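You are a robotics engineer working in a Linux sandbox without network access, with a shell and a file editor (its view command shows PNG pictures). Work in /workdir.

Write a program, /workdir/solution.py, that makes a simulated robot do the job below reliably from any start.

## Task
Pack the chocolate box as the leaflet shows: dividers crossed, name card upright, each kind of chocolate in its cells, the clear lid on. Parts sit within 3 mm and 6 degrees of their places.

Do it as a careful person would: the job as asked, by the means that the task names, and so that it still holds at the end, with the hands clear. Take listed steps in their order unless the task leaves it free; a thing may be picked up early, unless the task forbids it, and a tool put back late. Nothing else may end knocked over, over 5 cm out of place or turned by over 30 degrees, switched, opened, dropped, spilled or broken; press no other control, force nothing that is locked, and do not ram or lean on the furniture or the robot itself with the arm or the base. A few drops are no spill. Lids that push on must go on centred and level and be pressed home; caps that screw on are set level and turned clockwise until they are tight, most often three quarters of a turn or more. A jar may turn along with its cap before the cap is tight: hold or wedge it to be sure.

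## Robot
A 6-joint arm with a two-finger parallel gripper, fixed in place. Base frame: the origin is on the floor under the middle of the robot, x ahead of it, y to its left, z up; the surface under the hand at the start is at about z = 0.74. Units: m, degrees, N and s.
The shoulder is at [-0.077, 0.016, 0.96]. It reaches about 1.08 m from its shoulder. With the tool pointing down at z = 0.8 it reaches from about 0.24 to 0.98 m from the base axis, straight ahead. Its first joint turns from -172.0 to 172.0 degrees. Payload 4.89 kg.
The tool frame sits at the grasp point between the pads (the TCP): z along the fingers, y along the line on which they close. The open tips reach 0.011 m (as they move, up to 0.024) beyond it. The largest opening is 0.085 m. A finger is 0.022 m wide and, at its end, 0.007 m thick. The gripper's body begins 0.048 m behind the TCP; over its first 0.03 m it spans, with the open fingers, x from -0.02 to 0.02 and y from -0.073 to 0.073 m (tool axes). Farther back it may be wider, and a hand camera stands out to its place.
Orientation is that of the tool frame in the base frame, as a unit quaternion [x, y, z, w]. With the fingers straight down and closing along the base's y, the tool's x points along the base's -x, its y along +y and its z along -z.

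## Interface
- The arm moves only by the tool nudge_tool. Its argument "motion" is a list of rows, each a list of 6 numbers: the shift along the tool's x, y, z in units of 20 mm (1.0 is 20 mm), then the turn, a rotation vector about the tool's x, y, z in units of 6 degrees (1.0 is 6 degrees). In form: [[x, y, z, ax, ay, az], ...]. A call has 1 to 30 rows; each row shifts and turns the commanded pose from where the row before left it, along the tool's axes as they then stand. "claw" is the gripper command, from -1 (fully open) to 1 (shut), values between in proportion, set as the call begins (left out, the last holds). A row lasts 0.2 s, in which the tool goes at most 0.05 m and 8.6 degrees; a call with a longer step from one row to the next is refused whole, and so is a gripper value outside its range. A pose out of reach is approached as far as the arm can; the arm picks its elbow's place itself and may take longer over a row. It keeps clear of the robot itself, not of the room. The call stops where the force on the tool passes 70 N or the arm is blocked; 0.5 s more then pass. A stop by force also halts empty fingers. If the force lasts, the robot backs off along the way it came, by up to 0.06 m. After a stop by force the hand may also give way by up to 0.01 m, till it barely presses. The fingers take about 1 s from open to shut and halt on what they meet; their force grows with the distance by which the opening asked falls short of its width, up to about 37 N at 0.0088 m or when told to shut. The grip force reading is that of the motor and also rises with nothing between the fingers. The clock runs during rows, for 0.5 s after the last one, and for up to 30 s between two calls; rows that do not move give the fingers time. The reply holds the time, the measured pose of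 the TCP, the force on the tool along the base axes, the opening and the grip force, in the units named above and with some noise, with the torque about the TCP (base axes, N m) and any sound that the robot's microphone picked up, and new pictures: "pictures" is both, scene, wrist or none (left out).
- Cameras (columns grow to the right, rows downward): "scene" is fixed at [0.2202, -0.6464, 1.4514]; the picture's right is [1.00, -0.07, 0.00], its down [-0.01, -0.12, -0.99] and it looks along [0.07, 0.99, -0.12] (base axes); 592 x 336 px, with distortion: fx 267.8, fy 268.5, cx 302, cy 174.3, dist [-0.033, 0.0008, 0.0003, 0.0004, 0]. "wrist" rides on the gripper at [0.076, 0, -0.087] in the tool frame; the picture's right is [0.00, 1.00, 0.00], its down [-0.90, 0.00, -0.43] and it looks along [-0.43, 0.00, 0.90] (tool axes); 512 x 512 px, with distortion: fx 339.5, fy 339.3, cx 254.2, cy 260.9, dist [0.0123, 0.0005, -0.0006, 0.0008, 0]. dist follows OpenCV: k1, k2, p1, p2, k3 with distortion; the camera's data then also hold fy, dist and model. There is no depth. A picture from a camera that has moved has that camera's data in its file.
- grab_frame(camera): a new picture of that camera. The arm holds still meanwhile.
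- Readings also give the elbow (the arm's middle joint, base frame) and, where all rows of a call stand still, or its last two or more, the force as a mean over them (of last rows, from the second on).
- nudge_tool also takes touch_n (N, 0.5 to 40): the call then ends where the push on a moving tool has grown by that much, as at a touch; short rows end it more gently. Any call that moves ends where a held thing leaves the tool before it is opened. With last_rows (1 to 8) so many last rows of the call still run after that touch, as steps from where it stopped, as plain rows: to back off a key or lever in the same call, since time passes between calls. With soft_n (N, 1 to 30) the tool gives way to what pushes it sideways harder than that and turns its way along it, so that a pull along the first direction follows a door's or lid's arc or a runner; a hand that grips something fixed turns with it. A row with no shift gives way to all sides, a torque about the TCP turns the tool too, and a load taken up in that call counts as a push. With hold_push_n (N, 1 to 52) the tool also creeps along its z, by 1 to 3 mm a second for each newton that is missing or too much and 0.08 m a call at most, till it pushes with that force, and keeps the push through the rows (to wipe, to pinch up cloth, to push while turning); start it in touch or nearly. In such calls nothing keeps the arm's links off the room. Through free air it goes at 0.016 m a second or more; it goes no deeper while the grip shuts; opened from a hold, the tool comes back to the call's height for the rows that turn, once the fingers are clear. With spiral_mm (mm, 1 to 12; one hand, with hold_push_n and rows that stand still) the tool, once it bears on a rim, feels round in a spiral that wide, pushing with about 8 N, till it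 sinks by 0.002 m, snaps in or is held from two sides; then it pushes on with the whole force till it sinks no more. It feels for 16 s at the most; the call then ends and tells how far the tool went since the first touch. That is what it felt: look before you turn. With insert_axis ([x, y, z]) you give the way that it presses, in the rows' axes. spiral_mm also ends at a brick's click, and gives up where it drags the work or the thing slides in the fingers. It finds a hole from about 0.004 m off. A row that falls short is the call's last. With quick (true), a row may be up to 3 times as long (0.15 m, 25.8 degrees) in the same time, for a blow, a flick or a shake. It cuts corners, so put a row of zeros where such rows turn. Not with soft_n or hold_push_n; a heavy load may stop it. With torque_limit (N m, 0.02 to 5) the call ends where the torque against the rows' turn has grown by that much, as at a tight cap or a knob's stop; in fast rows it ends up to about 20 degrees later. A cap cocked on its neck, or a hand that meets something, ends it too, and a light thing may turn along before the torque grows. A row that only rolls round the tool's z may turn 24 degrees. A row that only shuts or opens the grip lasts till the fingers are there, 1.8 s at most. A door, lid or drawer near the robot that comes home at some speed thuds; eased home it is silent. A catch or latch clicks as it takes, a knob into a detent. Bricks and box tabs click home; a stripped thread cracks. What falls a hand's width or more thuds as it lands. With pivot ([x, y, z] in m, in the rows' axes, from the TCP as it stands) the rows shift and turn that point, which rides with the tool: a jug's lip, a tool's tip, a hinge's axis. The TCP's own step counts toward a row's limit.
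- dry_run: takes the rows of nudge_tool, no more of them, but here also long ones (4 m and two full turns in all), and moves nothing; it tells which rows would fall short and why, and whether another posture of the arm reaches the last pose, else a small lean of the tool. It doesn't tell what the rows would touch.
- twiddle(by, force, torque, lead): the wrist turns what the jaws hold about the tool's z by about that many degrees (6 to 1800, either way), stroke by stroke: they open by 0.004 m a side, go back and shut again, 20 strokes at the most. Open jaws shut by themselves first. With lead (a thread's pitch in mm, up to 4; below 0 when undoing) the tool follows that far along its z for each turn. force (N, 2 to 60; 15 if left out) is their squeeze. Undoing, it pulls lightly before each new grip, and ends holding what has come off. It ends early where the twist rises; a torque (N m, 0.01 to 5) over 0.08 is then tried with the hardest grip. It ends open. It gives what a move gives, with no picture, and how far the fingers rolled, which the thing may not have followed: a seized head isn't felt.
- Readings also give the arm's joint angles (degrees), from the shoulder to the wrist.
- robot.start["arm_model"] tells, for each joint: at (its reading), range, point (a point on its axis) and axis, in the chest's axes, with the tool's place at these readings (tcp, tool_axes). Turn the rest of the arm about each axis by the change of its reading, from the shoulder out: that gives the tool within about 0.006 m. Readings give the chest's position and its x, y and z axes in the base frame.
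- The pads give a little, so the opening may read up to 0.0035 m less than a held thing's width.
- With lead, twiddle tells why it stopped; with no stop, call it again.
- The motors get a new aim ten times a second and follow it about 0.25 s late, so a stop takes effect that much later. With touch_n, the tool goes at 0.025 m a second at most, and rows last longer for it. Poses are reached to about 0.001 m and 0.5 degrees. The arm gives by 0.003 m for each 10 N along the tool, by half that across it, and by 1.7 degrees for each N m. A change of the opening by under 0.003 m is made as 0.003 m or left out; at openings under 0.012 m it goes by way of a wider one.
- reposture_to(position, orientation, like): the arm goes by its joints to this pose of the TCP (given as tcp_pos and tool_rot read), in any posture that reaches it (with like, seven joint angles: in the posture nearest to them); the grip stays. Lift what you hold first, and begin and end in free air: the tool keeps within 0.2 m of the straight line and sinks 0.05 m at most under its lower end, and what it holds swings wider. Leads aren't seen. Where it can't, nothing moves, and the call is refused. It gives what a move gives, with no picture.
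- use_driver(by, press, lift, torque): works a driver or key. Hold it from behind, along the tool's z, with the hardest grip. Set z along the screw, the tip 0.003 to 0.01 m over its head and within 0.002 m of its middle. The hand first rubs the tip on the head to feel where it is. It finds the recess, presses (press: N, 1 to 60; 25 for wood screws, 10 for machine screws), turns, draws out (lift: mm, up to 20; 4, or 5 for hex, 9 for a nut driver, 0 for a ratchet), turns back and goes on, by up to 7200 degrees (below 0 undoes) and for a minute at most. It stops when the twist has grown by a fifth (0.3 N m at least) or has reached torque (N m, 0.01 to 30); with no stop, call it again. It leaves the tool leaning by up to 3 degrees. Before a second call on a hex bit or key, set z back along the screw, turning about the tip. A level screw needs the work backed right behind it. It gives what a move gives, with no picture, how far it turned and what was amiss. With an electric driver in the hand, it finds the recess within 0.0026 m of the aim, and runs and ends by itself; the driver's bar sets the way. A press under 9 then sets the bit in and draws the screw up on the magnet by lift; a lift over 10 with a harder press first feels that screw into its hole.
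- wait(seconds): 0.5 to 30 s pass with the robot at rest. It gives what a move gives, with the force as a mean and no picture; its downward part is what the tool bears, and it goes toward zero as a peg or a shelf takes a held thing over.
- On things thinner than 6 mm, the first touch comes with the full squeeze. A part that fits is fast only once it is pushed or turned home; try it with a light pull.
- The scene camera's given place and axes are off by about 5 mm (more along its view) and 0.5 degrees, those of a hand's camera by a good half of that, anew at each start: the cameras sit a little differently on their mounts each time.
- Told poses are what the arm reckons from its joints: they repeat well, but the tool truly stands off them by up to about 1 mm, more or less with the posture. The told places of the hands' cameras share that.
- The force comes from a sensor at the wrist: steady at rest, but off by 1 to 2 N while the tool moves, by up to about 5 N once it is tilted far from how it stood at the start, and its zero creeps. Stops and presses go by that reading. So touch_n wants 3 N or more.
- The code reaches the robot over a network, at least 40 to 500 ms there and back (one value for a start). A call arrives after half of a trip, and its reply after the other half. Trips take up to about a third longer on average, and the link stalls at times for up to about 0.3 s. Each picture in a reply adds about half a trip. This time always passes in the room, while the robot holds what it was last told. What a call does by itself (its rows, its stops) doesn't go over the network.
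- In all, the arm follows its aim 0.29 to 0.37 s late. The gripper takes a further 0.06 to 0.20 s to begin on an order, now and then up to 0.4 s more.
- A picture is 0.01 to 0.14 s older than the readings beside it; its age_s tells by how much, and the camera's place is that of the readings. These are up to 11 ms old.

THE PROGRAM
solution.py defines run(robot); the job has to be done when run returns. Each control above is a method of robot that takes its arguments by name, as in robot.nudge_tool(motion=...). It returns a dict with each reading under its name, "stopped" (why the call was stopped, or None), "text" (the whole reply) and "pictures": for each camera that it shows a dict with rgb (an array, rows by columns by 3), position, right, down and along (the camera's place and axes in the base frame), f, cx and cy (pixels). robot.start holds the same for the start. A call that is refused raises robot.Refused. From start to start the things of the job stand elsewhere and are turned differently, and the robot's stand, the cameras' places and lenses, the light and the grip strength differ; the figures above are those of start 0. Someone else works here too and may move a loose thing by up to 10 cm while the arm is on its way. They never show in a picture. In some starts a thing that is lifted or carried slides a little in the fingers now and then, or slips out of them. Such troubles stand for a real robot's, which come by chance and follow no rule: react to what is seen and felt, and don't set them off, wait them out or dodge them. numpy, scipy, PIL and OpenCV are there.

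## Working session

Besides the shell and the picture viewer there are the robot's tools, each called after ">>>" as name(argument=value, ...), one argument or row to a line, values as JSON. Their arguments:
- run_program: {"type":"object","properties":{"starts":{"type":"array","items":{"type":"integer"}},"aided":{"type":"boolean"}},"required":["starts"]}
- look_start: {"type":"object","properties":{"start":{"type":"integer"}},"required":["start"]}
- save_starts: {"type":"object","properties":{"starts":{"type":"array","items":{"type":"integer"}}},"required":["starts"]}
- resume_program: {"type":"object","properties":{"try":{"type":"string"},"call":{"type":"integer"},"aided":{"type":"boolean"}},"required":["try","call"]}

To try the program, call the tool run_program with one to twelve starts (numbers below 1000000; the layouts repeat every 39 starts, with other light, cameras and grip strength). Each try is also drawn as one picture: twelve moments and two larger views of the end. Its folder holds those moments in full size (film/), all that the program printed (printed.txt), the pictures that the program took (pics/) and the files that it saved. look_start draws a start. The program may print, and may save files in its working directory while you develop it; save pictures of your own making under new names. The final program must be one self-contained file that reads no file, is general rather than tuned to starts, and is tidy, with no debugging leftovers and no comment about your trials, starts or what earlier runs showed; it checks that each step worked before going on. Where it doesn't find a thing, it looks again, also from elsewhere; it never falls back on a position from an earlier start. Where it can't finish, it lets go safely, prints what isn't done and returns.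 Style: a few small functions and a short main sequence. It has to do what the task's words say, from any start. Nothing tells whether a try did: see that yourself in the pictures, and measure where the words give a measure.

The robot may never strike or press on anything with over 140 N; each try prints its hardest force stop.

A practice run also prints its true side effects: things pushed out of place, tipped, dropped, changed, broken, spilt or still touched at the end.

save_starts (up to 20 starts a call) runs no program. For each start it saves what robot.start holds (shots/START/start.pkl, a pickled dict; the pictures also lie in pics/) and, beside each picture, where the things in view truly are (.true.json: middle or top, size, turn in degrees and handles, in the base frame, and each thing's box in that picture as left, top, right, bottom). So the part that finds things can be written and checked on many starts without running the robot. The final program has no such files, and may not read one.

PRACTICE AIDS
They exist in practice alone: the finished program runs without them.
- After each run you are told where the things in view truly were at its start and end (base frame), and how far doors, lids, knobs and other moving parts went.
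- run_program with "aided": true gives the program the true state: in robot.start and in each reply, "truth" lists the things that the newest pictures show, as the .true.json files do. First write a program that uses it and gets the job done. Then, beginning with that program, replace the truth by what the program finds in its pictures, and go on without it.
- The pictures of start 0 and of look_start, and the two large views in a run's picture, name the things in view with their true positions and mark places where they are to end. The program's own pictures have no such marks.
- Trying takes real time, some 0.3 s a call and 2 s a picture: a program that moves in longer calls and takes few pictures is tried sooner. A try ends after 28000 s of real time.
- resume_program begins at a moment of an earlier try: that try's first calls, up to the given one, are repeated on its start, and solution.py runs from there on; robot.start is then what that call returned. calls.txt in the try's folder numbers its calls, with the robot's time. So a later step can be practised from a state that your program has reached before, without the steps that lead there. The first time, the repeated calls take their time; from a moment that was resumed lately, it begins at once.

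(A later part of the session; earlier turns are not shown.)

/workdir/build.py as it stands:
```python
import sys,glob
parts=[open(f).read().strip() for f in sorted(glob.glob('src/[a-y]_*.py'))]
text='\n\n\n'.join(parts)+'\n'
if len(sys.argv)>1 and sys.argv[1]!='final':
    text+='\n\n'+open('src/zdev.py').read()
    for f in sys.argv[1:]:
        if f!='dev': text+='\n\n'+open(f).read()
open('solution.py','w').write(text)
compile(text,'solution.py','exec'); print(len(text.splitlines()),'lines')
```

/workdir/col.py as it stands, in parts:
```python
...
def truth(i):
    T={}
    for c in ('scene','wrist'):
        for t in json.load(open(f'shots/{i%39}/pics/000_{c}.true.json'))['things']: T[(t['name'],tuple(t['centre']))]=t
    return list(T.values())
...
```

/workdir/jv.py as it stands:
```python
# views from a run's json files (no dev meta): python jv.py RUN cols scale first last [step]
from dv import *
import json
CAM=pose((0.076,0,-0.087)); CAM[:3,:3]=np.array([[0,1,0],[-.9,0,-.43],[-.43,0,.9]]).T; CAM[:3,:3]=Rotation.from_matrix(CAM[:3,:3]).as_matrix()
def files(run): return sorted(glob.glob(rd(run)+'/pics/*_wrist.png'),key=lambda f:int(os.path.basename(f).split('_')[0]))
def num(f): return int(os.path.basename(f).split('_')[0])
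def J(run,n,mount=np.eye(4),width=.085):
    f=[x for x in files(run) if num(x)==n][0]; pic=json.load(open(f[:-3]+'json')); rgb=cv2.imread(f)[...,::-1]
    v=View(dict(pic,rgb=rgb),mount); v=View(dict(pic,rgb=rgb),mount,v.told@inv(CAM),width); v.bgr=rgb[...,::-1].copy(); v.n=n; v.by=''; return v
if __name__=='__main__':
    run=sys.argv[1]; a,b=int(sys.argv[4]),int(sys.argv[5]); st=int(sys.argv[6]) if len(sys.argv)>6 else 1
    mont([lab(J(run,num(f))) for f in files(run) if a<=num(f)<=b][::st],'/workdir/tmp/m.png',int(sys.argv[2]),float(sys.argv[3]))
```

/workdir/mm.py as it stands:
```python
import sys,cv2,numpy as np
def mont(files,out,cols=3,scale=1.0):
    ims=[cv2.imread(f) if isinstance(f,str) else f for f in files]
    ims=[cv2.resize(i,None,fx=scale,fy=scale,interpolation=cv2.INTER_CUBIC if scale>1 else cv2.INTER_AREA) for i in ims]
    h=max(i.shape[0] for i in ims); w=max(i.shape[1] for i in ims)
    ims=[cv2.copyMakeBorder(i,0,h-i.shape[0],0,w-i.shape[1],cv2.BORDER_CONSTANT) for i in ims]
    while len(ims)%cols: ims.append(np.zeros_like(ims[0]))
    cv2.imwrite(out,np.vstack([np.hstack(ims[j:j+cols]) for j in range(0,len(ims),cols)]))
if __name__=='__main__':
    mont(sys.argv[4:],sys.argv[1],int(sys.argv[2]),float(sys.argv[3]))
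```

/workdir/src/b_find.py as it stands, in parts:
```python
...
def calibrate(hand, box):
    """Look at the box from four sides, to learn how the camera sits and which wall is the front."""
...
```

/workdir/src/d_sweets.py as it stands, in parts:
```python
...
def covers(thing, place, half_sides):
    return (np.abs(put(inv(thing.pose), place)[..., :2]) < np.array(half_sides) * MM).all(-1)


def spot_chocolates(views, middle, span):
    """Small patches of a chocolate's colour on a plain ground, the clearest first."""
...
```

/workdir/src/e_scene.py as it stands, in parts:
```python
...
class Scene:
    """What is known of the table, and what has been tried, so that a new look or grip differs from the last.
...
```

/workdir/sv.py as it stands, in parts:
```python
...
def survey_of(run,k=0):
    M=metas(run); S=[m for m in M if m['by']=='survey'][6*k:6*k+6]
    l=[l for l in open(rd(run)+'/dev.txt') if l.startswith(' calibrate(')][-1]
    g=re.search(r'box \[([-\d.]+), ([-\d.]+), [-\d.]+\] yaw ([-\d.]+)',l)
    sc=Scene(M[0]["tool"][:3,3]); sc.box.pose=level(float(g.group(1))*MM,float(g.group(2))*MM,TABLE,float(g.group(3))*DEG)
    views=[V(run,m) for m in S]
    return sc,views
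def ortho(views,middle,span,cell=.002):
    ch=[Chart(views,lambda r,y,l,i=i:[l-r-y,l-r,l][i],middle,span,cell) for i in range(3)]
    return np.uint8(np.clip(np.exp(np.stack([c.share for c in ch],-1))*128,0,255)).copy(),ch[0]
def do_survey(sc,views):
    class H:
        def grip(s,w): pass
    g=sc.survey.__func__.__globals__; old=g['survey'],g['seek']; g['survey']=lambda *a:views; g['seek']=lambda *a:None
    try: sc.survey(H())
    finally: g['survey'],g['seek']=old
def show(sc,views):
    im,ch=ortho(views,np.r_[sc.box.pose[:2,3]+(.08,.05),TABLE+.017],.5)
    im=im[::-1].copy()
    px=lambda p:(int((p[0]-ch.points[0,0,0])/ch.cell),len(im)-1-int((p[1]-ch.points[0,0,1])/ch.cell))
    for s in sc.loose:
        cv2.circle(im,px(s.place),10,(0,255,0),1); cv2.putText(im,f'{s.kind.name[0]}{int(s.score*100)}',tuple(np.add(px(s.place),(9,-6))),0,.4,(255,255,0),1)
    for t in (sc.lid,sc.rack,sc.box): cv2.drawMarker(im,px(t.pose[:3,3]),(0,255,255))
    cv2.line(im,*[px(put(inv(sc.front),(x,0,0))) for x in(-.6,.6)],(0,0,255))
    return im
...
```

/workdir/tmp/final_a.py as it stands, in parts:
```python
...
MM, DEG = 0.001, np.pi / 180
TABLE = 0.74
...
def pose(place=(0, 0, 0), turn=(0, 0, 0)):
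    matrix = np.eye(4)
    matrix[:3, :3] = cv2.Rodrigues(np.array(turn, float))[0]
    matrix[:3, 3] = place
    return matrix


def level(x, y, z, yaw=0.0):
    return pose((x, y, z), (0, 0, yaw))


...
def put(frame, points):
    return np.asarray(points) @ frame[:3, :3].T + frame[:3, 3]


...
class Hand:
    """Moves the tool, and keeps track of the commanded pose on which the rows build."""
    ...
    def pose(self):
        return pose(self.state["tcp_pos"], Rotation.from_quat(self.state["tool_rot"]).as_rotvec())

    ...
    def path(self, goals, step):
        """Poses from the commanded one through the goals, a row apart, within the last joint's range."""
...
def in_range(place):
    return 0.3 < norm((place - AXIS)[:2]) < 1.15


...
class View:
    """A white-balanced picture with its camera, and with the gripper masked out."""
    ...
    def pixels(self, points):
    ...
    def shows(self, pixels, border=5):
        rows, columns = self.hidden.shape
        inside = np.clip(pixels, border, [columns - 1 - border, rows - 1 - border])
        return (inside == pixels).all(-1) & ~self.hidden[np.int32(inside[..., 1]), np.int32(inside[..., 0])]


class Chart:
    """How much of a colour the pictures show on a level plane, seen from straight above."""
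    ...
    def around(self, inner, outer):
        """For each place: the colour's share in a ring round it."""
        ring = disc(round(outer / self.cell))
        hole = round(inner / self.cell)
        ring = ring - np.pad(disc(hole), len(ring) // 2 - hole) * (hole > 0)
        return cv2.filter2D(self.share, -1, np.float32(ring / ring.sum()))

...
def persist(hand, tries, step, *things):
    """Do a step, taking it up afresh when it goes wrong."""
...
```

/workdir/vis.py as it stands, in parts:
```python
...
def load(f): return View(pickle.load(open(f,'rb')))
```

View /workdir/tmp/m.png

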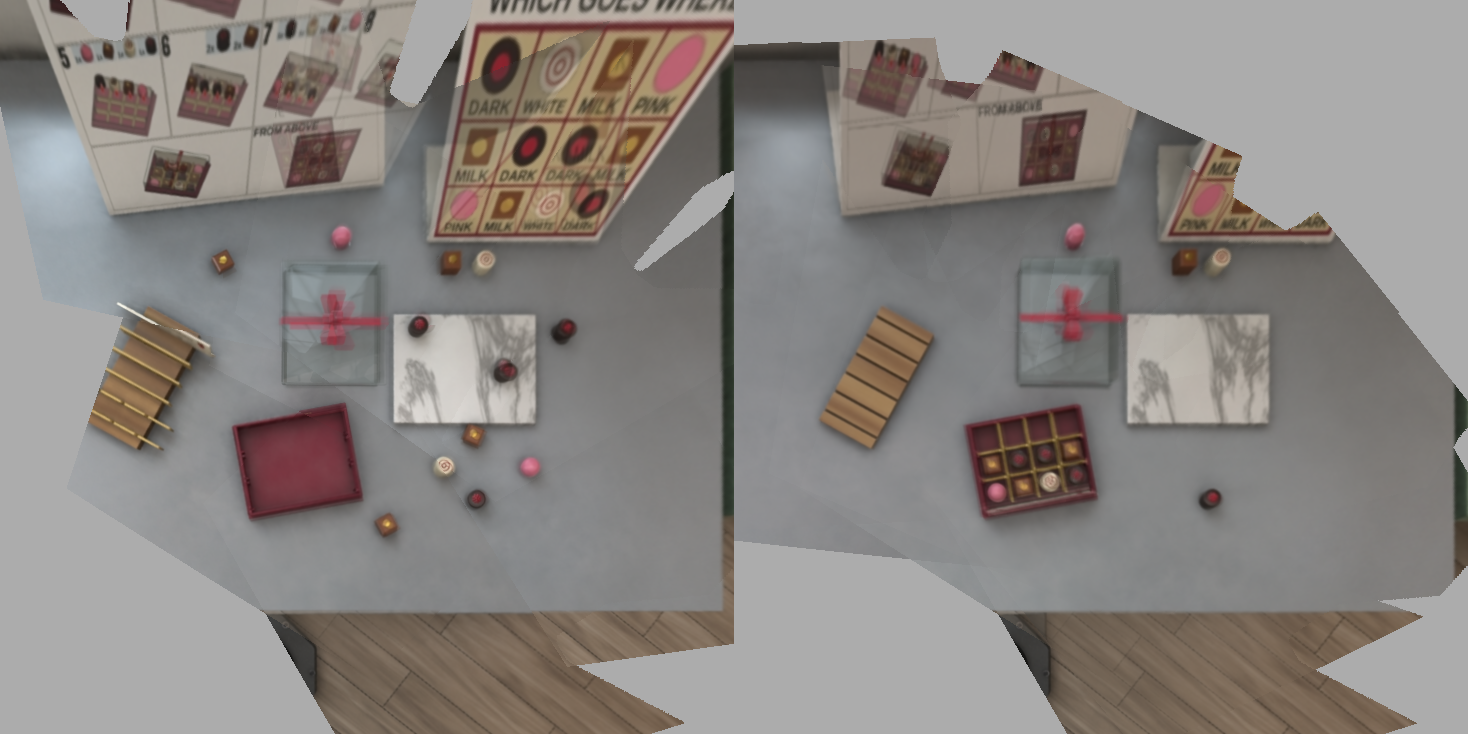

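```bash
cd /workdir; ls shots | tr '\n' ' '; echo; cat col.py | head -30; ls shots/10 shots/10/pics; python - <<'EOF'
import json,glob
for f in glob.glob('/workdir/shots/10/pics/*.true.json'):
    t=json.load(open(f)); print(f, type(t))
    print(str(t)[:700])
EOF
```

```text
0 1 10 11 12 13 14 15 16 17 18 19 2 20 21 22 23 24 25 26 27 28 29 3 30 31 32 33 34 35 36 37 38 4 5 6 7 8 9 
from vis import *
import json,glob
def truth(i):
    T={}
    for c in ('scene','wrist'):
        for t in json.load(open(f'shots/{i%39}/pics/000_{c}.true.json'))['things']: T[(t['name'],tuple(t['centre']))]=t
    return list(T.values())
def wb(rgb):
    f=rgb[::4,::4].reshape(-1,3); m=f.max(1); ok=(m>70)&(m<235)&((m-f.min(1))<0.22*m)
    return np.median(f[ok],0)
if __name__=='__main__':
    import matplotlib; matplotlib.use('Agg'); import matplotlib.pyplot as plt
shots/10:
pics
start.pkl

shots/10/pics:
000_scene.json
000_scene.png
000_scene.true.json
000_wrist.json
000_wrist.png
000_wrist.true.json
/workdir/shots/10/pics/000_wrist.true.json <class 'dict'>
{'time_s': 0.0, 'things': [{'name': 'chocolate box', 'centre': [0.347, 0.46, 0.751], 'size': [0.177, 0.145, 0.023], 'yaw': -170.0, 'tilt': 0, 'foot_top_z': [0.74, 0.763], 'box': [213, 39, 359, 225]}, {'name': 'long divider', 'centre': [0.075, 0.517, 0.756], 'size': [0.159, 0.003, 0.016], 'yaw': -29.0, 'tilt': 0, 'foot_top_z': [0.748, 0.764]}, {'name': 'long divider', 'centre': [0.09, 0.545, 0.756], 'size': [0.159, 0.003, 0.016], 'yaw': -29.0, 'tilt': 0, 'foot_top_z': [0.748, 0.764]}, {'name': 'short divider', 'centre': [0.106, 0.573, 0.756], 'size': [0.118, 0.003, 0.016], 'yaw': -29.0, 'tilt': 0, 'foot_top_z': [0.748, 0.764]}, {'name': 'short divider', 'centre': [0.121, 0.601, 0.756], 'size'
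/workdir/shots/10/pics/000_scene.true.json <class 'dict'>
{'time_s': 0.0, 'things': [{'name': 'chocolate box', 'centre': [0.347, 0.46, 0.751], 'size': [0.177, 0.145, 0.023], 'yaw': -170.0, 'tilt': 0, 'foot_top_z': [0.74, 0.763], 'box': [363, 241, 455, 347]}, {'name': 'long divider', 'centre': [0.075, 0.517, 0.756], 'size': [0.159, 0.003, 0.016], 'yaw': -29.0, 'tilt': 0, 'foot_top_z': [0.748, 0.764], 'box': [264, 338, 344, 350]}, {'name': 'long divider', 'centre': [0.09, 0.545, 0.756], 'size': [0.159, 0.003, 0.016], 'yaw': -29.0, 'tilt': 0, 'foot_top_z': [0.748, 0.764], 'box': [265, 320, 340, 331]}, {'name': 'short divider', 'centre': [0.106, 0.573, 0.756], 'size': [0.118, 0.003, 0.016], 'yaw': -29.0, 'tilt': 0, 'foot_top_z': [0.748, 0.764], 'box': 
```

```bash
cd /workdir; python - <<'EOF'
import glob,re,os,collections
L=collections.defaultdict(list)
for d in sorted(glob.glob('runs/*_start*')):
    r,s=re.match(r'runs/(\d+)_start(\d+)',d).groups()
    if int(r)>=16 and os.path.exists(d+'/dev.txt') and 'by survey' in open(d+'/dev.txt').read(): L[int(s)%39].append(f'{r}_{s}')
print({k:len(v) for k,v in sorted(L.items())}); print('missing',[i for i in range(39) if i not in L])
EOF
cat > tmp/svonly.py <<'EOF'
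def TEST(robot):
    hand = Hand(robot); scene = Scene(hand.pose[:3, 3])
    persist(hand, 5, calibrate, scene.box); persist(hand, 5, scene.survey)
    print(len(scene.loose))
EOF
python build.py tmp/svonly.py
```

```text
{0: 4, 1: 5, 2: 7, 3: 4, 4: 3, 5: 6, 6: 4, 7: 5, 8: 5, 9: 4, 22: 4, 23: 3, 24: 3, 25: 7, 26: 4, 27: 2, 28: 2, 29: 3, 30: 3, 31: 2, 32: 3, 33: 5, 34: 3, 35: 3, 36: 1, 37: 1, 38: 2}
missing [10, 11, 12, 13, 14, 15, 16, 17, 18, 19, 20, 21]
1766 lines
```

>>> run_program(
  starts=[17,18,19,20,21],
)

```text
start 17: the program ran to its end; ended at 82 s after 31 calls; force stops 0; side effects: none; picture: runs/034_start17/film.png
truly, at the start (base frame, m): chocolate box middle [0.442, 0.433, 0.751], turned -154.0 degrees; long divider middle [0.278, 0.612, 0.756], turned -59.0 degrees; long divider middle [0.306, 0.628, 0.756], turned -59.0 degrees; short divider middle [0.333, 0.644, 0.756], turned -59.0 degrees; short divider middle [0.361, 0.66, 0.756], turned -59.0 degrees; short divider middle [0.388, 0.677, 0.756], turned -59.0 degrees; name card middle [0.416, 0.693, 0.764], turned -59.0 degrees; dark chocolate middle [0.767, 0.314, 0.764], turned -145.0 degrees; dark chocolate middle [0.7, 0.52, 0.754], turned -129.0 degrees; dark chocolate middle [0.797, 0.27, 0.758], turned -128.0 degrees; dark chocolate middle [0.752, 0.175, 0.754], turned -168.0 degrees; milk chocolate middle [0.933, 0.33, 0.751], turned -30.0 degrees; milk chocolate middle [0.847, 0.227, 0.751], turned -48.0 degrees; milk chocolate middle [0.848, 0.407, 0.751], turned -101.0 degrees; milk chocolate middle [0.568, 0.299, 0.751], turned -85.0 degrees; pink chocolate middle [0.655, 0.407, 0.762], turned 140.0 degrees
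truly, at the end (base frame, m): chocolate box middle [0.442, 0.433, 0.751], turned -154.0 degrees; long divider middle [0.278, 0.612, 0.756], turned -59.0 degrees; long divider middle [0.306, 0.628, 0.756], turned -59.0 degrees; short divider middle [0.333, 0.644, 0.756], turned -59.0 degrees; short divider middle [0.361, 0.66, 0.756], turned -59.0 degrees; short divider middle [0.388, 0.677, 0.756], turned -59.0 degrees; name card middle [0.416, 0.693, 0.764], turned -59.0 degrees; dark chocolate middle [0.767, 0.314, 0.764], turned -145.0 degrees; dark chocolate middle [0.7, 0.52, 0.754], turned -129.0 degrees; dark chocolate middle [0.797, 0.27, 0.758], turned -128.0 degrees; dark chocolate middle [0.752, 0.175, 0.754], turned -168.0 degrees; milk chocolate middle [0.933, 0.33, 0.751], turned -30.0 degrees; milk chocolate middle [0.847, 0.227, 0.751], turned -48.0 degrees; milk chocolate middle [0.848, 0.407, 0.751], turned -101.0 degrees; milk chocolate middle [0.568, 0.299, 0.751], turned -85.0 degrees; pink chocolate middle [0.655, 0.407, 0.762], turned 140.0 degrees
20

start 18: the program ran to its end; ended at 94 s after 32 calls; force stops 0; side effects: none; picture: runs/034_start18/film.png
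truly, at the start (base frame, m): chocolate box middle [0.328, 0.659, 0.751], turned 0.0 degrees; long divider middle [0.117, 0.627, 0.756], turned 30.0 degrees; long divider middle [0.102, 0.655, 0.756], turned 30.0 degrees; short divider middle [0.086, 0.683, 0.756], turned 30.0 degrees; short divider middle [0.07, 0.71, 0.756], turned 30.0 degrees; short divider middle [0.054, 0.738, 0.756], turned 30.0 degrees; name card middle [0.038, 0.766, 0.764], turned 30.0 degrees; dark chocolate middle [0.755, 0.607, 0.754], turned 27.0 degrees; dark chocolate middle [0.708, 0.701, 0.754], turned 44.0 degrees; dark chocolate middle [0.531, 0.432, 0.754], turned -107.0 degrees; dark chocolate middle [0.585, 0.598, 0.764], turned 24.0 degrees; milk chocolate middle [0.503, 0.64, 0.761], turned -80.0 degrees; milk chocolate middle [0.563, 0.714, 0.761], turned 128.0 degrees; milk chocolate middle [0.641, 0.659, 0.761], turned -4.0 degrees; milk chocolate middle [0.474, 0.457, 0.751], turned 145.0 degrees; pink chocolate middle [0.57, 0.8, 0.752], turned 24.0 degrees
truly, at the end (base frame, m): chocolate box middle [0.328, 0.659, 0.751], turned 0.0 degrees; long divider middle [0.117, 0.627, 0.756], turned 30.0 degrees; long divider middle [0.102, 0.655, 0.756], turned 30.0 degrees; short divider middle [0.086, 0.683, 0.756], turned 30.0 degrees; short divider middle [0.07, 0.71, 0.756], turned 30.0 degrees; short divider middle [0.054, 0.738, 0.756], turned 30.0 degrees; name card middle [0.038, 0.766, 0.764], turned 30.0 degrees; dark chocolate middle [0.755, 0.607, 0.754], turned 27.0 degrees; dark chocolate middle [0.708, 0.701, 0.754], turned 44.0 degrees; dark chocolate middle [0.531, 0.432, 0.754], turned -107.0 degrees; dark chocolate middle [0.585, 0.598, 0.764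], turned 24.0 degrees; milk chocolate middle [0.503, 0.64, 0.761], turned -80.0 degrees; milk chocolate middle [0.563, 0.714, 0.761], turned 128.0 degrees; milk chocolate middle [0.641, 0.659, 0.761], turned -4.0 degrees; milk chocolate middle [0.474, 0.457, 0.751], turned 145.0 degrees; pink chocolate middle [0.57, 0.8, 0.752], turned 24.0 degrees
17

start 19: the program ran to its end; ended at 107 s after 38 calls; force stops 0; side effects: none; picture: runs/034_start19/film.png
truly, at the start (base frame, m): chocolate box middle [0.375, 0.657, 0.751], turned 5.0 degrees; long divider middle [0.213, 0.459, 0.756], turned 23.0 degrees; long divider middle [0.201, 0.489, 0.756], turned 23.0 degrees; short divider middle [0.188, 0.518, 0.756], turned 23.0 degrees; short divider middle [0.176, 0.547, 0.756], turned 23.0 degrees; short divider middle [0.163, 0.577, 0.756], turned 23.0 degrees; name card middle [0.15, 0.606, 0.764], turned 23.0 degrees; dark chocolate middle [0.492, 0.794, 0.754], turned 143.0 degrees; dark chocolate middle [0.383, 0.447, 0.754], turned 118.0 degrees; dark chocolate middle [0.554, 0.795, 0.754], turned 60.0 degrees; dark chocolate middle [0.637, 0.801, 0.754], turned -129.0 degrees; milk chocolate middle [0.604, 0.544, 0.752], turned -167.0 degrees; milk chocolate middle [0.527, 0.688, 0.761], turned -46.0 degrees; milk chocolate middle [0.696, 0.805, 0.751], turned -122.0 degrees; pink chocolate middle [0.416, 0.508, 0.752], turned 77.0 degrees; pink chocolate middle [0.577, 0.485, 0.752], turned 23.0 degrees
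truly, at the end (base frame, m): chocolate box middle [0.375, 0.657, 0.751], turned 5.0 degrees; long divider middle [0.213, 0.459, 0.756], turned 23.0 degrees; long divider middle [0.201, 0.489, 0.756], turned 23.0 degrees; short divider middle [0.188, 0.518, 0.756], turned 23.0 degrees; short divider middle [0.176, 0.547, 0.756], turned 23.0 degrees; short divider middle [0.163, 0.577, 0.756], turned 23.0 degrees; name card middle [0.15, 0.606, 0.764], turned 23.0 degrees; dark chocolate middle [0.492, 0.794, 0.754], turned 143.0 degrees; dark chocolate middle [0.383, 0.447, 0.754], turned 118.0 degrees; dark chocolate middle [0.554, 0.795, 0.754], turned 60.0 degrees; dark chocolate middle [0.637, 0.801, 0.754], turned -129.0 degrees; milk chocolate middle [0.604, 0.544, 0.752], turned -167.0 degrees; milk chocolate middle [0.527, 0.688, 0.761], turned -46.0 degrees; milk chocolate middle [0.696, 0.805, 0.751], turned -122.0 degrees; pink chocolate middle [0.416, 0.508, 0.752], turned 77.0 degrees; pink chocolate middle [0.577, 0.485, 0.752], turned 23.0 degrees
19

start 20: the program ran to its end; ended at 99 s after 37 calls; force stops 0; side effects: none; picture: runs/034_start20/film.png
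truly, at the start (base frame, m): chocolate box middle [0.562, 0.244, 0.751], turned 132.0 degrees; long divider middle [0.472, 0.491, 0.756], turned -29.0 degrees; long divider middle [0.488, 0.519, 0.756], turned -29.0 degrees; short divider middle [0.503, 0.547, 0.756], turned -29.0 degrees; short divider middle [0.518, 0.575, 0.756], turned -29.0 degrees; short divider middle [0.534, 0.604, 0.756], turned -29.0 degrees; name card middle [0.549, 0.632, 0.764], turned -29.0 degrees; dark chocolate middle [0.976, 0.037, 0.754], turned 175.0 degrees; dark chocolate middle [0.76, 0.321, 0.753], turned -133.0 degrees; dark chocolate middle [0.743, 0.089, 0.754], turned -71.0 degrees; dark chocolate middle [0.676, 0.101, 0.754], turned 87.0 degrees; milk chocolate middle [0.786, 0.507, 0.751], turned -38.0 degrees; milk chocolate middle [0.867, 0.006, 0.751], turned -95.0 degrees; milk chocolate middle [0.889, 0.258, 0.761], turned 96.0 degrees; milk chocolate middle [1.035, 0.243, 0.751], turned -137.0 degrees; pink chocolate middle [0.872, 0.323, 0.757], turned 75.0 degrees
truly, at the end (base frame, m): chocolate box middle [0.562, 0.244, 0.751], turned 132.0 degrees; long divider middle [0.472, 0.491, 0.756], turned -29.0 degrees; long divider middle [0.488, 0.519, 0.756], turned -29.0 degrees; short divider middle [0.503, 0.547, 0.756], turned -29.0 degrees; short divider middle [0.518, 0.575, 0.756], turned -29.0 degrees; short divider middle [0.534, 0.604, 0.756], turned -29.0 degrees; name card middle [0.549, 0.632, 0.764], turned -29.0 degrees; milk chocolate middle [0.786, 0.507, 0.751], turned -38.0 degrees; white chocolate middle [0.907, 0.511, 0.75], turned -59.0 degrees; clear lid middle [0.67, 0.413, 0.767], turned -133.0 degrees; divider holder middle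 [0.511, 0.561, 0.746], turned -29.0 degrees; leaflet middle [0.682, 0.818, 0.873], turned -28.0 degrees
17

start 21: the program ran to its end; ended at 96 s after 34 calls; force stops 0; side effects: none; picture: runs/034_start21/film.png
truly, at the start (base frame, m): chocolate box middle [0.291, 0.706, 0.751], turned 5.0 degrees; long divider middle [0.073, 0.695, 0.756], turned 2.0 degrees; long divider middle [0.072, 0.727, 0.756], turned 2.0 degrees; short divider middle [0.071, 0.759, 0.756], turned 2.0 degrees; short divider middle [0.07, 0.791, 0.756], turned 2.0 degrees; short divider middle [0.069, 0.823, 0.756], turned 2.0 degrees; name card middle [0.068, 0.855, 0.764], turned 2.0 degrees; dark chocolate middle [0.379, 0.524, 0.754], turned -19.0 degrees; dark chocolate middle [0.574, 0.788, 0.764], turned -160.0 degrees; dark chocolate middle [0.625, 0.833, 0.754], turned -167.0 degrees; dark chocolate middle [0.603, 0.689, 0.764], turned 15.0 degrees; milk chocolate middle [0.568, 0.637, 0.761], turned 138.0 degrees; milk chocolate middle [0.507, 0.624, 0.761], turned -12.0 degrees; milk chocolate middle [0.37, 0.592, 0.751], turned -135.0 degrees; milk chocolate middle [0.436, 0.506, 0.751], turned 53.0 degrees; pink chocolate middle [0.719, 0.641, 0.752], turned 67.0 degrees
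truly, at the end (base frame, m): chocolate box middle [0.291, 0.706, 0.751], turned 5.0 degrees; long divider middle [0.073, 0.695, 0.756], turned 2.0 degrees; long divider middle [0.072, 0.727, 0.756], turned 2.0 degrees; short divider middle [0.071, 0.759, 0.756], turned 2.0 degrees; short divider middle [0.07, 0.791, 0.756], turned 2.0 degrees; short divider middle [0.069, 0.823, 0.756], turned 2.0 degrees; name card middle [0.068, 0.855, 0.764], turned 2.0 degrees; dark chocolate middle [0.574, 0.788, 0.764], turned -160.0 degrees; dark chocolate middle [0.625, 0.833, 0.754], turned -167.0 degrees; dark chocolate middle [0.603, 0.689, 0.764], turned 15.0 degrees; milk chocolate middle [0.568, 0.637, 0.761], turned 138.0 degrees; milk chocolate middle [0.507, 0.624, 0.761], turned -12.0 degrees; milk chocolate middle [0.436, 0.506, 0.751], turned 53.0 degrees; pink chocolate middle [0.719, 0.641, 0.752], turned 67.0 degrees; pink chocolate middle [0.478, 0.776, 0.762], turned -66.0 degrees; white chocolate middle [0.639, 0.498, 0.75], turned -9.0 degrees
21
```

```bash
cd /workdir; export PYTHONPATH=$PYTHONPATH:.:tmp; cat > tmp/all39.py <<'EOF'
# collect survey views for all 39 layouts -> tmp/surv/L.pkl
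from jv import *
from sv import survey_of
import re,collections
os.makedirs('tmp/surv',exist_ok=True)
L={}
for d in sorted(glob.glob('runs/*_start*')):
    r,s=re.match(r'runs/(\d+)_start(\d+)',d).groups()
    if int(r)>=16 and os.path.exists(d+'/dev.txt') and 'by survey' in open(d+'/dev.txt').read() and ' calibrate(' in open(d+'/dev.txt').read(): L[int(s)%39]=d
for l in range(39):
    if l in L:
        sc,views=survey_of(L[l]); box=sc.box.pose
    else:
        run=f'033_start{195+l}'; N=[num(f) for f in files(run)]
        zs=[J(run,n).told[2,3] for n in N[:20]]
        k=[i for i in range(5,15) if all(z>1.13 for z in zs[i:i+6])][0]
        views=[J(run,n) for n in N[k:k+6]]
        t=[x for x in truth(l) if x['name']=='chocolate box'][0]; box=level(*t['centre'][:2],TABLE,t['yaw']*DEG)
    pickle.dump((box,[dict(rgb=v.bgr[...,::-1],told=v.told,lens=v.lens,dist=v.dist,mount=v.mount,tool=v.tool) for v in views]),open(f'tmp/surv/{l}.pkl','wb'))
EOF
python tmp/all39.py
cat > s39.py <<'EOF'
from dv import *
from sv import ortho,do_survey
def load(l):
    box,D=pickle.load(open(f'/workdir/tmp/surv/{l}.pkl','rb')); views=[]
    for d in D:
        T=d['told']; pic=dict(rgb=d['rgb'],f=d['lens'][0,0],fy=d['lens'][1,1],cx=d['lens'][0,2],cy=d['lens'][1,2],dist=d['dist'],right=T[:3,0],down=T[:3,1],along=T[:3,2],position=T[:3,3])
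        v=View(pic,d['mount'],d['tool']); v.bgr=d['rgb'][...,::-1].copy(); views.append(v)
    sc=Scene(np.array([-.0184,.4794,1.04])); sc.box.pose=box
    return sc,views
def show(sc,views,title,cell=.002,span=.5):
    im,ch=ortho(views,np.r_[sc.box.pose[:2,3]+(.1,.1),TABLE+.017],span,cell)
    im=im[::-1].copy()
    px=lambda p:(int((p[0]-ch.points[0,0,0])/ch.cell),len(im)-1-int((p[1]-ch.points[0,0,1])/ch.cell))
    for s in sc.loose:
        cv2.circle(im,px(s.place),9,(0,255,0),1); cv2.putText(im,f'{s.kind.name[0]}{int(s.score*100)}',tuple(np.add(px(s.place),(8,-6))),0,.36,(255,255,0),1)
    cv2.line(im,*[px(put(inv(sc.front),(x,0,0))) for x in(-.6,.6)],(0,0,255))
    cv2.putText(im,title,(4,16),0,.55,(0,255,255),1)
    return im
if __name__=='__main__':
    ims=[]
    for l in map(int,sys.argv[1:]):
        sc,views=load(l); do_survey(sc,views); ims.append(show(sc,views,str(l),.0026))
    mont(ims,'tmp/m.png',4,1)
EOF
python s39.py 1 2 10 15 17 20 27 29 14 18 19 21
```

```text
(no output)
```

View /workdir/tmp/m.png

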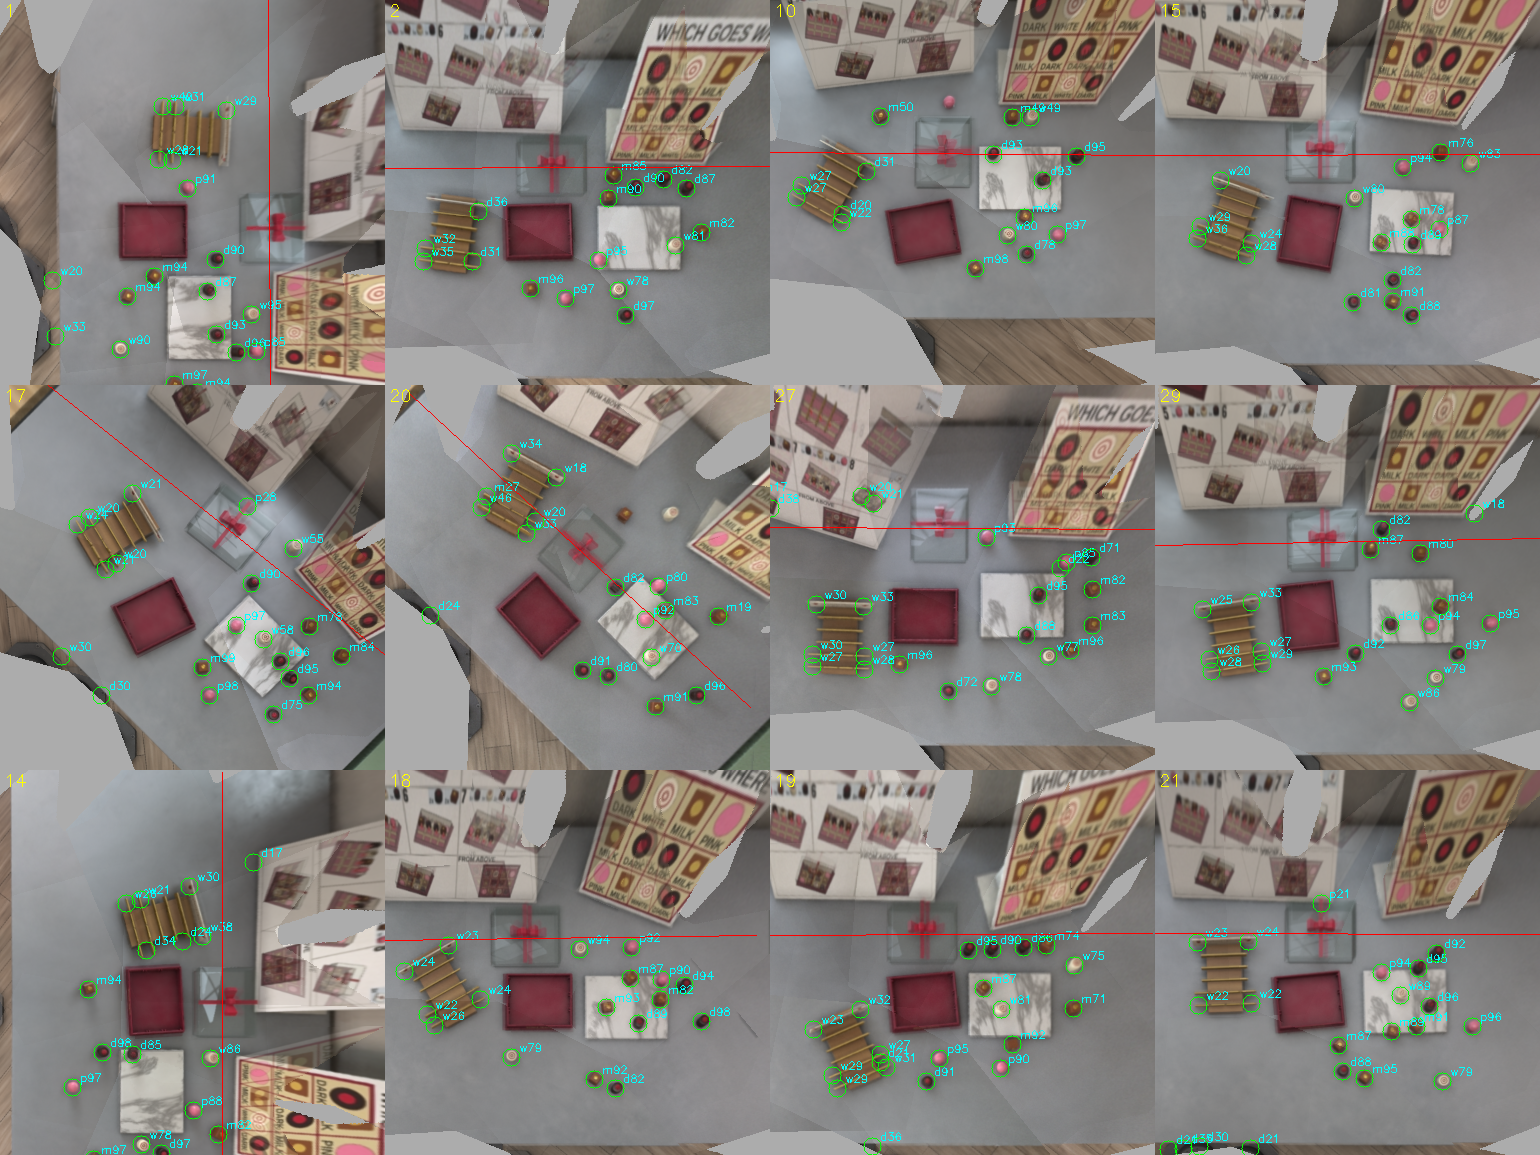

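```bash
cd /workdir; export PYTHONPATH=$PYTHONPATH:.:tmp; cat > tmp/sp39.py <<'EOF'
from s39 import *
from multiprocessing import Pool
def one(l):
    sc,views=load(l); do_survey(sc,views); out=[]
    taken = ((sc.box, (92, 76)), (sc.rack, (50, 102)), (sc.lid, (92, 76)))
    for s in spot_chocolates(views,sc.box.pose[:3,3],.62):
        if any(covers(t,s.place,z) for t,z in taken) or not in_range(s.place): continue
        per=[]
        for v in views:
            if v.shows(v.pixels(s.place+np.array([[0,0,0],[.015,0,0],[-.015,0,0],[0,.015,0],[0,-.015,0]]))).all():
                c=Chart([v],s.kind.colour,s.place,.031,.002); per.append(float(c.around(0,.012)[15,15]-c.around(.021,.028)[15,15]*.5))
        out.append((l,s.kind.name[0],s.place,s.score,put(sc.front,s.place)[1],per))
    return out,sc.front,sc.lid.pose,sc.rack.pose
if __name__=='__main__':
    R=Pool(2).map(one,range(39)); pickle.dump(R,open('tmp/sp39.pkl','wb'))
    for out,*_ in R:
        for l,k,p,s,y,per in out:
            if y>0.02 and s>.35: print(l,k,np.round(p[:2],3),f'score {s:.2f} y {y:.2f}',np.round(sorted(per),2))
    print('front, high')
    m=[(min(per) if per else 9,np.median(per) if per else 9,len(per),l,k,round(s,2)) for out,*_ in R for l,k,p,s,y,per in out if y<=.02 and s>.55]
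    print(len(m),[(round(a,2),round(b,2),*c) for a,b,*c in sorted(m)[:14]])
EOF
python tmp/sp39.py
```

```text
0 d [-0.085  1.115] score 0.40 y 0.29 [0.61]
0 d [-0.163  1.115] score 0.40 y 0.29 [0.61]
2 d [0.168 1.13 ] score 0.76 y 0.35 [0.75]
2 d [-0.094  1.066] score 0.57 y 0.29 [0.73]
2 d [-0.142  1.068] score 0.42 y 0.29 [0.68]
2 d [-0.18   1.068] score 0.43 y 0.29 [0.65]
2 p [-0.038  1.14 ] score 0.55 y 0.36 [0.53]
2 d [0.062 1.138] score 0.48 y 0.36 [0.5]
2 d [-0.022  1.09 ] score 0.42 y 0.31 [0.53]
2 m [0.21 1.13] score 0.47 y 0.35 [-0.05  0.62]
2 d [0.42  1.068] score 0.37 y 0.29 [-0.01  0.82]
2 w [0.028 1.136] score 0.38 y 0.36 [0.38]
2 m [-0.008  1.14 ] score 0.36 y 0.36 [0.35]
3 d [0.736 0.847] score 0.68 y 0.29 [0.84]
4 d [ 0.936 -0.088] score 0.86 y 0.05 [0.86 0.93 0.95]
4 d [1.03 0.02] score 0.35 y 0.15 [0.6  0.64]
5 d [0.101 1.109] score 0.78 y 0.33 [0.76]
5 d [-0.157  1.067] score 0.69 y 0.29 [0.79]
5 m [0.143 1.109] score 0.77 y 0.33 [0.76]
5 d [0.203 1.113] score 0.56 y 0.33 [0.54]
5 p [-0.103  1.111] score 0.52 y 0.33 [0.51]
5 w [0.235 1.115] score 0.42 y 0.34 [0.52]
5 m [-0.075  1.111] score 0.49 y 0.33 [0.47]
5 m [0.267 1.115] score 0.46 y 0.34 [0.47]
5 p [0.299 1.115] score 0.42 y 0.34 [-0.04  0.57]
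6 d [0.073 1.124] score 0.76 y 0.35 [0.74]
6 d [-0.177  1.066] score 0.54 y 0.30 [0.73]
6 d [-0.255  1.066] score 0.50 y 0.30 [0.7]
6 m [0.115 1.126] score 0.64 y 0.35 [0.64]
6 d [0.175 1.13 ] score 0.50 y 0.35 [0.49]
6 d [-0.029  1.13 ] score 0.37 y 0.36 [0.42]
6 p [0.271 1.13 ] score 0.39 y 0.35 [-0.    0.59]
7 d [0.054 1.069] score 0.57 y 0.28 [0.79]
7 d [-0.092  1.069] score 0.40 y 0.28 [0.72]
7 d [-0.116  1.071] score 0.40 y 0.29 [0.72]
7 d [-0.144  1.071] score 0.45 y 0.29 [0.7]
7 p [0.116 1.127] score 0.59 y 0.34 [0.58]
7 d [0.218 1.125] score 0.49 y 0.34 [0.51]
7 m [0.146 1.127] score 0.50 y 0.34 [0.5]
7 w [0.18  1.125] score 0.37 y 0.34 [0.47]
8 d [0.015 1.103] score 0.84 y 0.32 [0.83]
8 m [0.057 1.103] score 0.75 y 0.32 [0.74]
8 d [-0.249  1.067] score 0.37 y 0.29 [0.7]
8 d [-0.087  1.107] score 0.49 y 0.33 [0.54]
8 d [0.115 1.107] score 0.42 y 0.33 [-0.02  0.59]
8 w [-0.123  1.105] score 0.38 y 0.33 [0.42]
9 d [-0.121  1.083] score 0.66 y 0.32 [0.7]
9 m [-0.079  1.081] score 0.58 y 0.31 [0.67]
9 d [-0.023  1.077] score 0.54 y 0.31 [0.54]
9 d [-0.225  1.101] score 0.47 y 0.34 [0.48]
9 p [0.075 1.067] score 0.42 y 0.29 [0.5]
10 p [0.411 0.796] score 0.96 y 0.14 [0.88 0.98 0.98]
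10 m [0.577 0.756] score 0.93 y 0.10 [0.93 0.99]
10 w [0.625 0.756] score 0.93 y 0.10 [0.86 0.96]
10 m [0.235 0.758] score 0.94 y 0.10 [0.94 0.97]
11 d [0.054 1.13 ] score 0.83 y 0.35 [0.84]
11 m [0.096 1.13 ] score 0.76 y 0.35 [0.78]
11 d [-0.048  1.136] score 0.50 y 0.35 [0.54]
11 d [0.156 1.13 ] score 0.44 y 0.35 [-0.02  0.65]
11 m [0.224 1.128] score 0.36 y 0.35 [0.53]
12 d [0.238 1.127] score 0.36 y 0.29 [0.32 0.79]
17 w [0.804 0.608] score 0.59 y 0.07 [0.38 0.56 0.68]
17 p [0.686 0.716] score 0.36 y 0.08 [0.16 0.5  0.54]
19 d [-0.136  1.115] score 0.44 y 0.29 [0.62]
20 p [0.873 0.322] score 0.91 y 0.07 [0.97 1.  ]
20 m [0.785 0.506] score 0.88 y 0.15 [0.95 0.98 0.99]
20 m [0.893 0.258] score 0.83 y 0.04 [0.91 0.91 0.99]
20 m [1.031 0.242] score 0.69 y 0.12 [0.94 0.97]
20 w [0.905 0.508] score 0.80 y 0.23 [0.81 0.85 0.86]
20 w [0.493 0.668] score 0.38 y 0.07 [0.46 0.55]
20 w [0.609 0.604] score 0.35 y 0.10 [0.47 0.56]
23 m [0.469 0.852] score 0.92 y 0.02 [0.91 0.99]
24 d [0.396 1.068] score 0.57 y 0.29 [0.65 0.72]
24 d [0.432 1.07 ] score 0.52 y 0.29 [0.69]
24 d [-0.022  1.042] score 0.52 y 0.26 [0.45 0.7 ]
24 m [0.02  1.032] score 0.43 y 0.25 [0.35 0.65]
24 p [0.174 1.012] score 0.45 y 0.23 [0.04 0.56]
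24 w [0.258 0.91 ] score 0.36 y 0.13 [0.13 0.53]
24 d [-0.124  1.06 ] score 0.43 y 0.28 [0.44]
24 w [0.108 1.022] score 0.36 y 0.24 [0.04 0.51]
24 d [0.076 1.028] score 0.39 y 0.25 [-0.01  0.46]
25 w [0.891 0.373] score 0.91 y 0.02 [0.79 0.89 0.97]
26 d [0.155 1.11 ] score 0.81 y 0.34 [0.82]
26 m [0.195 1.112] score 0.78 y 0.34 [0.78]
26 d [-0.107  1.066] score 0.48 y 0.31 [0.81]
26 d [0.255 1.116] score 0.63 y 0.34 [0.64]
26 m [0.321 1.114] score 0.54 y 0.34 [0.54]
26 d [-0.047  1.116] score 0.41 y 0.35 [0.47]
27 d [0.359 1.069] score 0.41 y 0.27 [0.66]
27 d [0.439 1.071] score 0.38 y 0.27 [0.61 0.72]
27 d [0.397 1.071] score 0.40 y 0.27 [0.64 0.69]
27 d [-0.103  0.851] score 0.39 y 0.05 [0.68 0.68]
27 m [-0.063  1.015] score 0.43 y 0.21 [0.54 0.69]
27 p [0.085 0.973] score 0.45 y 0.17 [0.22 0.51]
27 d [-0.103  1.027] score 0.40 y 0.23 [-0.    0.62]
27 d [-0.209  1.063] score 0.35 y 0.26 [0.38]
28 d [0.159 1.123] score 0.77 y 0.34 [0.75]
28 m [0.201 1.125] score 0.72 y 0.35 [0.71]
28 d [-0.093  1.067] score 0.47 y 0.29 [0.77]
28 p [-0.047  1.127] score 0.51 y 0.35 [0.54]
28 d [0.261 1.129] score 0.53 y 0.35 [0.53]
29 d [0.515 0.819] score 0.82 y 0.03 [0.87 0.94]
29 d [-0.073  1.067] score 0.45 y 0.29 []
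29 d [-0.209  1.071] score 0.39 y 0.29 [0.7]
29 d [0.191 1.127] score 0.59 y 0.34 [0.77]
29 p [-0.013  1.125] score 0.55 y 0.34 [0.55]
29 d [0.085 1.127] score 0.48 y 0.34 [0.51]
29 m [0.231 1.129] score 0.48 y 0.34 [0.   0.67]
29 w [0.051 1.125] score 0.38 y 0.34 [0.46]
29 m [0.015 1.125] score 0.41 y 0.34 [0.4]
30 d [0.183 1.124] score 0.73 y 0.34 [0.73]
30 m [0.223 1.124] score 0.62 y 0.34 [0.61]
30 d [-0.119  1.07 ] score 0.48 y 0.28 [0.64]
30 d [-0.077  1.07 ] score 0.53 y 0.28 [0.63]
30 d [0.283 1.126] score 0.46 y 0.35 [0.46]
30 d [-0.005  1.088] score 0.36 y 0.30 [0.41]
31 d [0.176 1.135] score 0.80 y 0.34 [0.8]
31 m [0.218 1.135] score 0.71 y 0.34 [0.71]
31 d [-0.074  1.069] score 0.46 y 0.26 [0.79]
31 d [0.438 1.067] score 0.41 y 0.29 [0.48 0.72]
32 d [-0.019  1.131] score 0.72 y 0.37 [0.72]
32 m [0.021 1.133] score 0.69 y 0.37 [0.69]
32 d [-0.313  1.069] score 0.44 y 0.31 [0.6]
32 w [0.113 1.133] score 0.43 y 0.37 [0.56]
32 d [0.081 1.135] score 0.46 y 0.37 [0.47]
32 p [0.179 1.135] score 0.42 y 0.37 [0.   0.62]
33 d [0.138 1.112] score 0.83 y 0.33 [0.82]
33 d [-0.244  1.068] score 0.41 y 0.29 [0.62]
33 d [-0.172  1.068] score 0.36 y 0.29 [0.63]
33 p [-0.064  1.112] score 0.53 y 0.33 [0.55]
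33 m [0.18  1.114] score 0.55 y 0.33 [-0.05  0.73]
33 d [0.036 1.114] score 0.50 y 0.33 [0.54]
33 m [-0.036  1.114] score 0.50 y 0.33 [0.49]
33 d [-0.048  1.066] score 0.37 y 0.29 [0.54]
33 d [0.24 1.12] score 0.40 y 0.34 [-0.01  0.62]
33 w [-0.002  1.112] score 0.38 y 0.33 [0.37]
34 m [ 0.971 -0.087] score 0.84 y 0.02 [0.92 0.92 0.98]
35 d [0.249 1.134] score 0.69 y 0.35 [0.67 0.8 ]
35 m [0.109 1.126] score 0.48 y 0.34 [0.53]
35 d [-0.007  1.068] score 0.48 y 0.29 [0.55 0.67]
35 d [-0.067  1.07 ] score 0.46 y 0.29 [0.65]
35 p [0.045 1.14 ] score 0.50 y 0.36 [0.]
35 d [0.149 1.136] score 0.36 y 0.35 [0.49 0.6 ]
36 d [0.204 1.12 ] score 0.63 y 0.35 [0.56 0.78]
36 d [-0.056  1.068] score 0.49 y 0.30 [0.63 0.73]
36 d [-0.118  1.068] score 0.49 y 0.30 [0.68]
36 m [0.244 1.12 ] score 0.57 y 0.35 [0.26 0.67]
36 d [0.058 1.14 ] score 0.44 y 0.37 [0.6]
36 p [0.    1.124] score 0.47 y 0.36 [0.   0.53]
36 d [0.102 1.124] score 0.38 y 0.35 [0.5  0.61]
37 d [0.142 1.119] score 0.63 y 0.34 [0.47 0.76]
37 d [-0.12   1.069] score 0.49 y 0.31 [0.57 0.67]
37 w [0.352 1.097] score 0.42 y 0.31 [0.58]
37 d [-0.236  1.069] score 0.42 y 0.32 [0.61]
37 p [-0.062  1.123] score 0.53 y 0.36 [-0.    0.58]
37 d [0.096 1.059] score 0.36 y 0.29 [0.06 0.71]
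37 d [0.036 1.123] score 0.37 y 0.35 [0.29 0.47]
37 m [0.184 1.119] score 0.35 y 0.34 [-0.04 -0.    0.56]
38 m [0.21  1.106] score 0.61 y 0.33 [0.36 0.73]
38 d [0.168 1.108] score 0.61 y 0.34 [0.45 0.73]
38 d [0.458 1.064] score 0.38 y 0.29 [0.72]
38 d [-0.096  1.068] score 0.47 y 0.29 [0.58 0.69]
38 d [-0.154  1.068] score 0.39 y 0.29 [0.63]
38 w [0.028 1.114] score 0.40 y 0.34 [0.09 0.53]
38 d [0.06  1.114] score 0.37 y 0.34 [0.45 0.49]
38 p [0.368 1.106] score 0.35 y 0.33 [0.6]
front, high
447 [(0.24, np.float64(0.79), 3, 30, 'w', np.float32(0.73)), (0.46, np.float64(0.83), 3, 4, 'm', np.float32(0.66)), (0.49, np.float64(0.73), 2, 0, 'd', np.float32(0.77)), (0.49, np.float64(0.68), 3, 17, 'w', np.float32(0.59)), (0.5, np.float64(0.7), 2, 37, 'w', np.float32(0.68)), (0.5, np.float64(0.73), 2, 27, 'd', np.float32(0.73)), (0.51, np.float64(0.67), 3, 22, 'w', np.float32(0.62)), (0.51, np.float64(0.61), 3, 11, 'w', np.float32(0.68)), (0.52, np.float64(0.86), 3, 4, 'm', np.float32(0.69)), (0.53, np.float64(0.76), 3, 33, 'w', np.float32(0.71)), (0.54, np.float64(0.75), 2, 30, 'd', np.float32(0.79)), (0.55, np.float64(0.64), 2, 23, 'w', np.float32(0.64)), (0.55, np.float64(0.87), 3, 2, 'w', np.float32(0.81)), (0.55, np.float64(0.63), 3, 35, 'w', np.float32(0.79))]
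```

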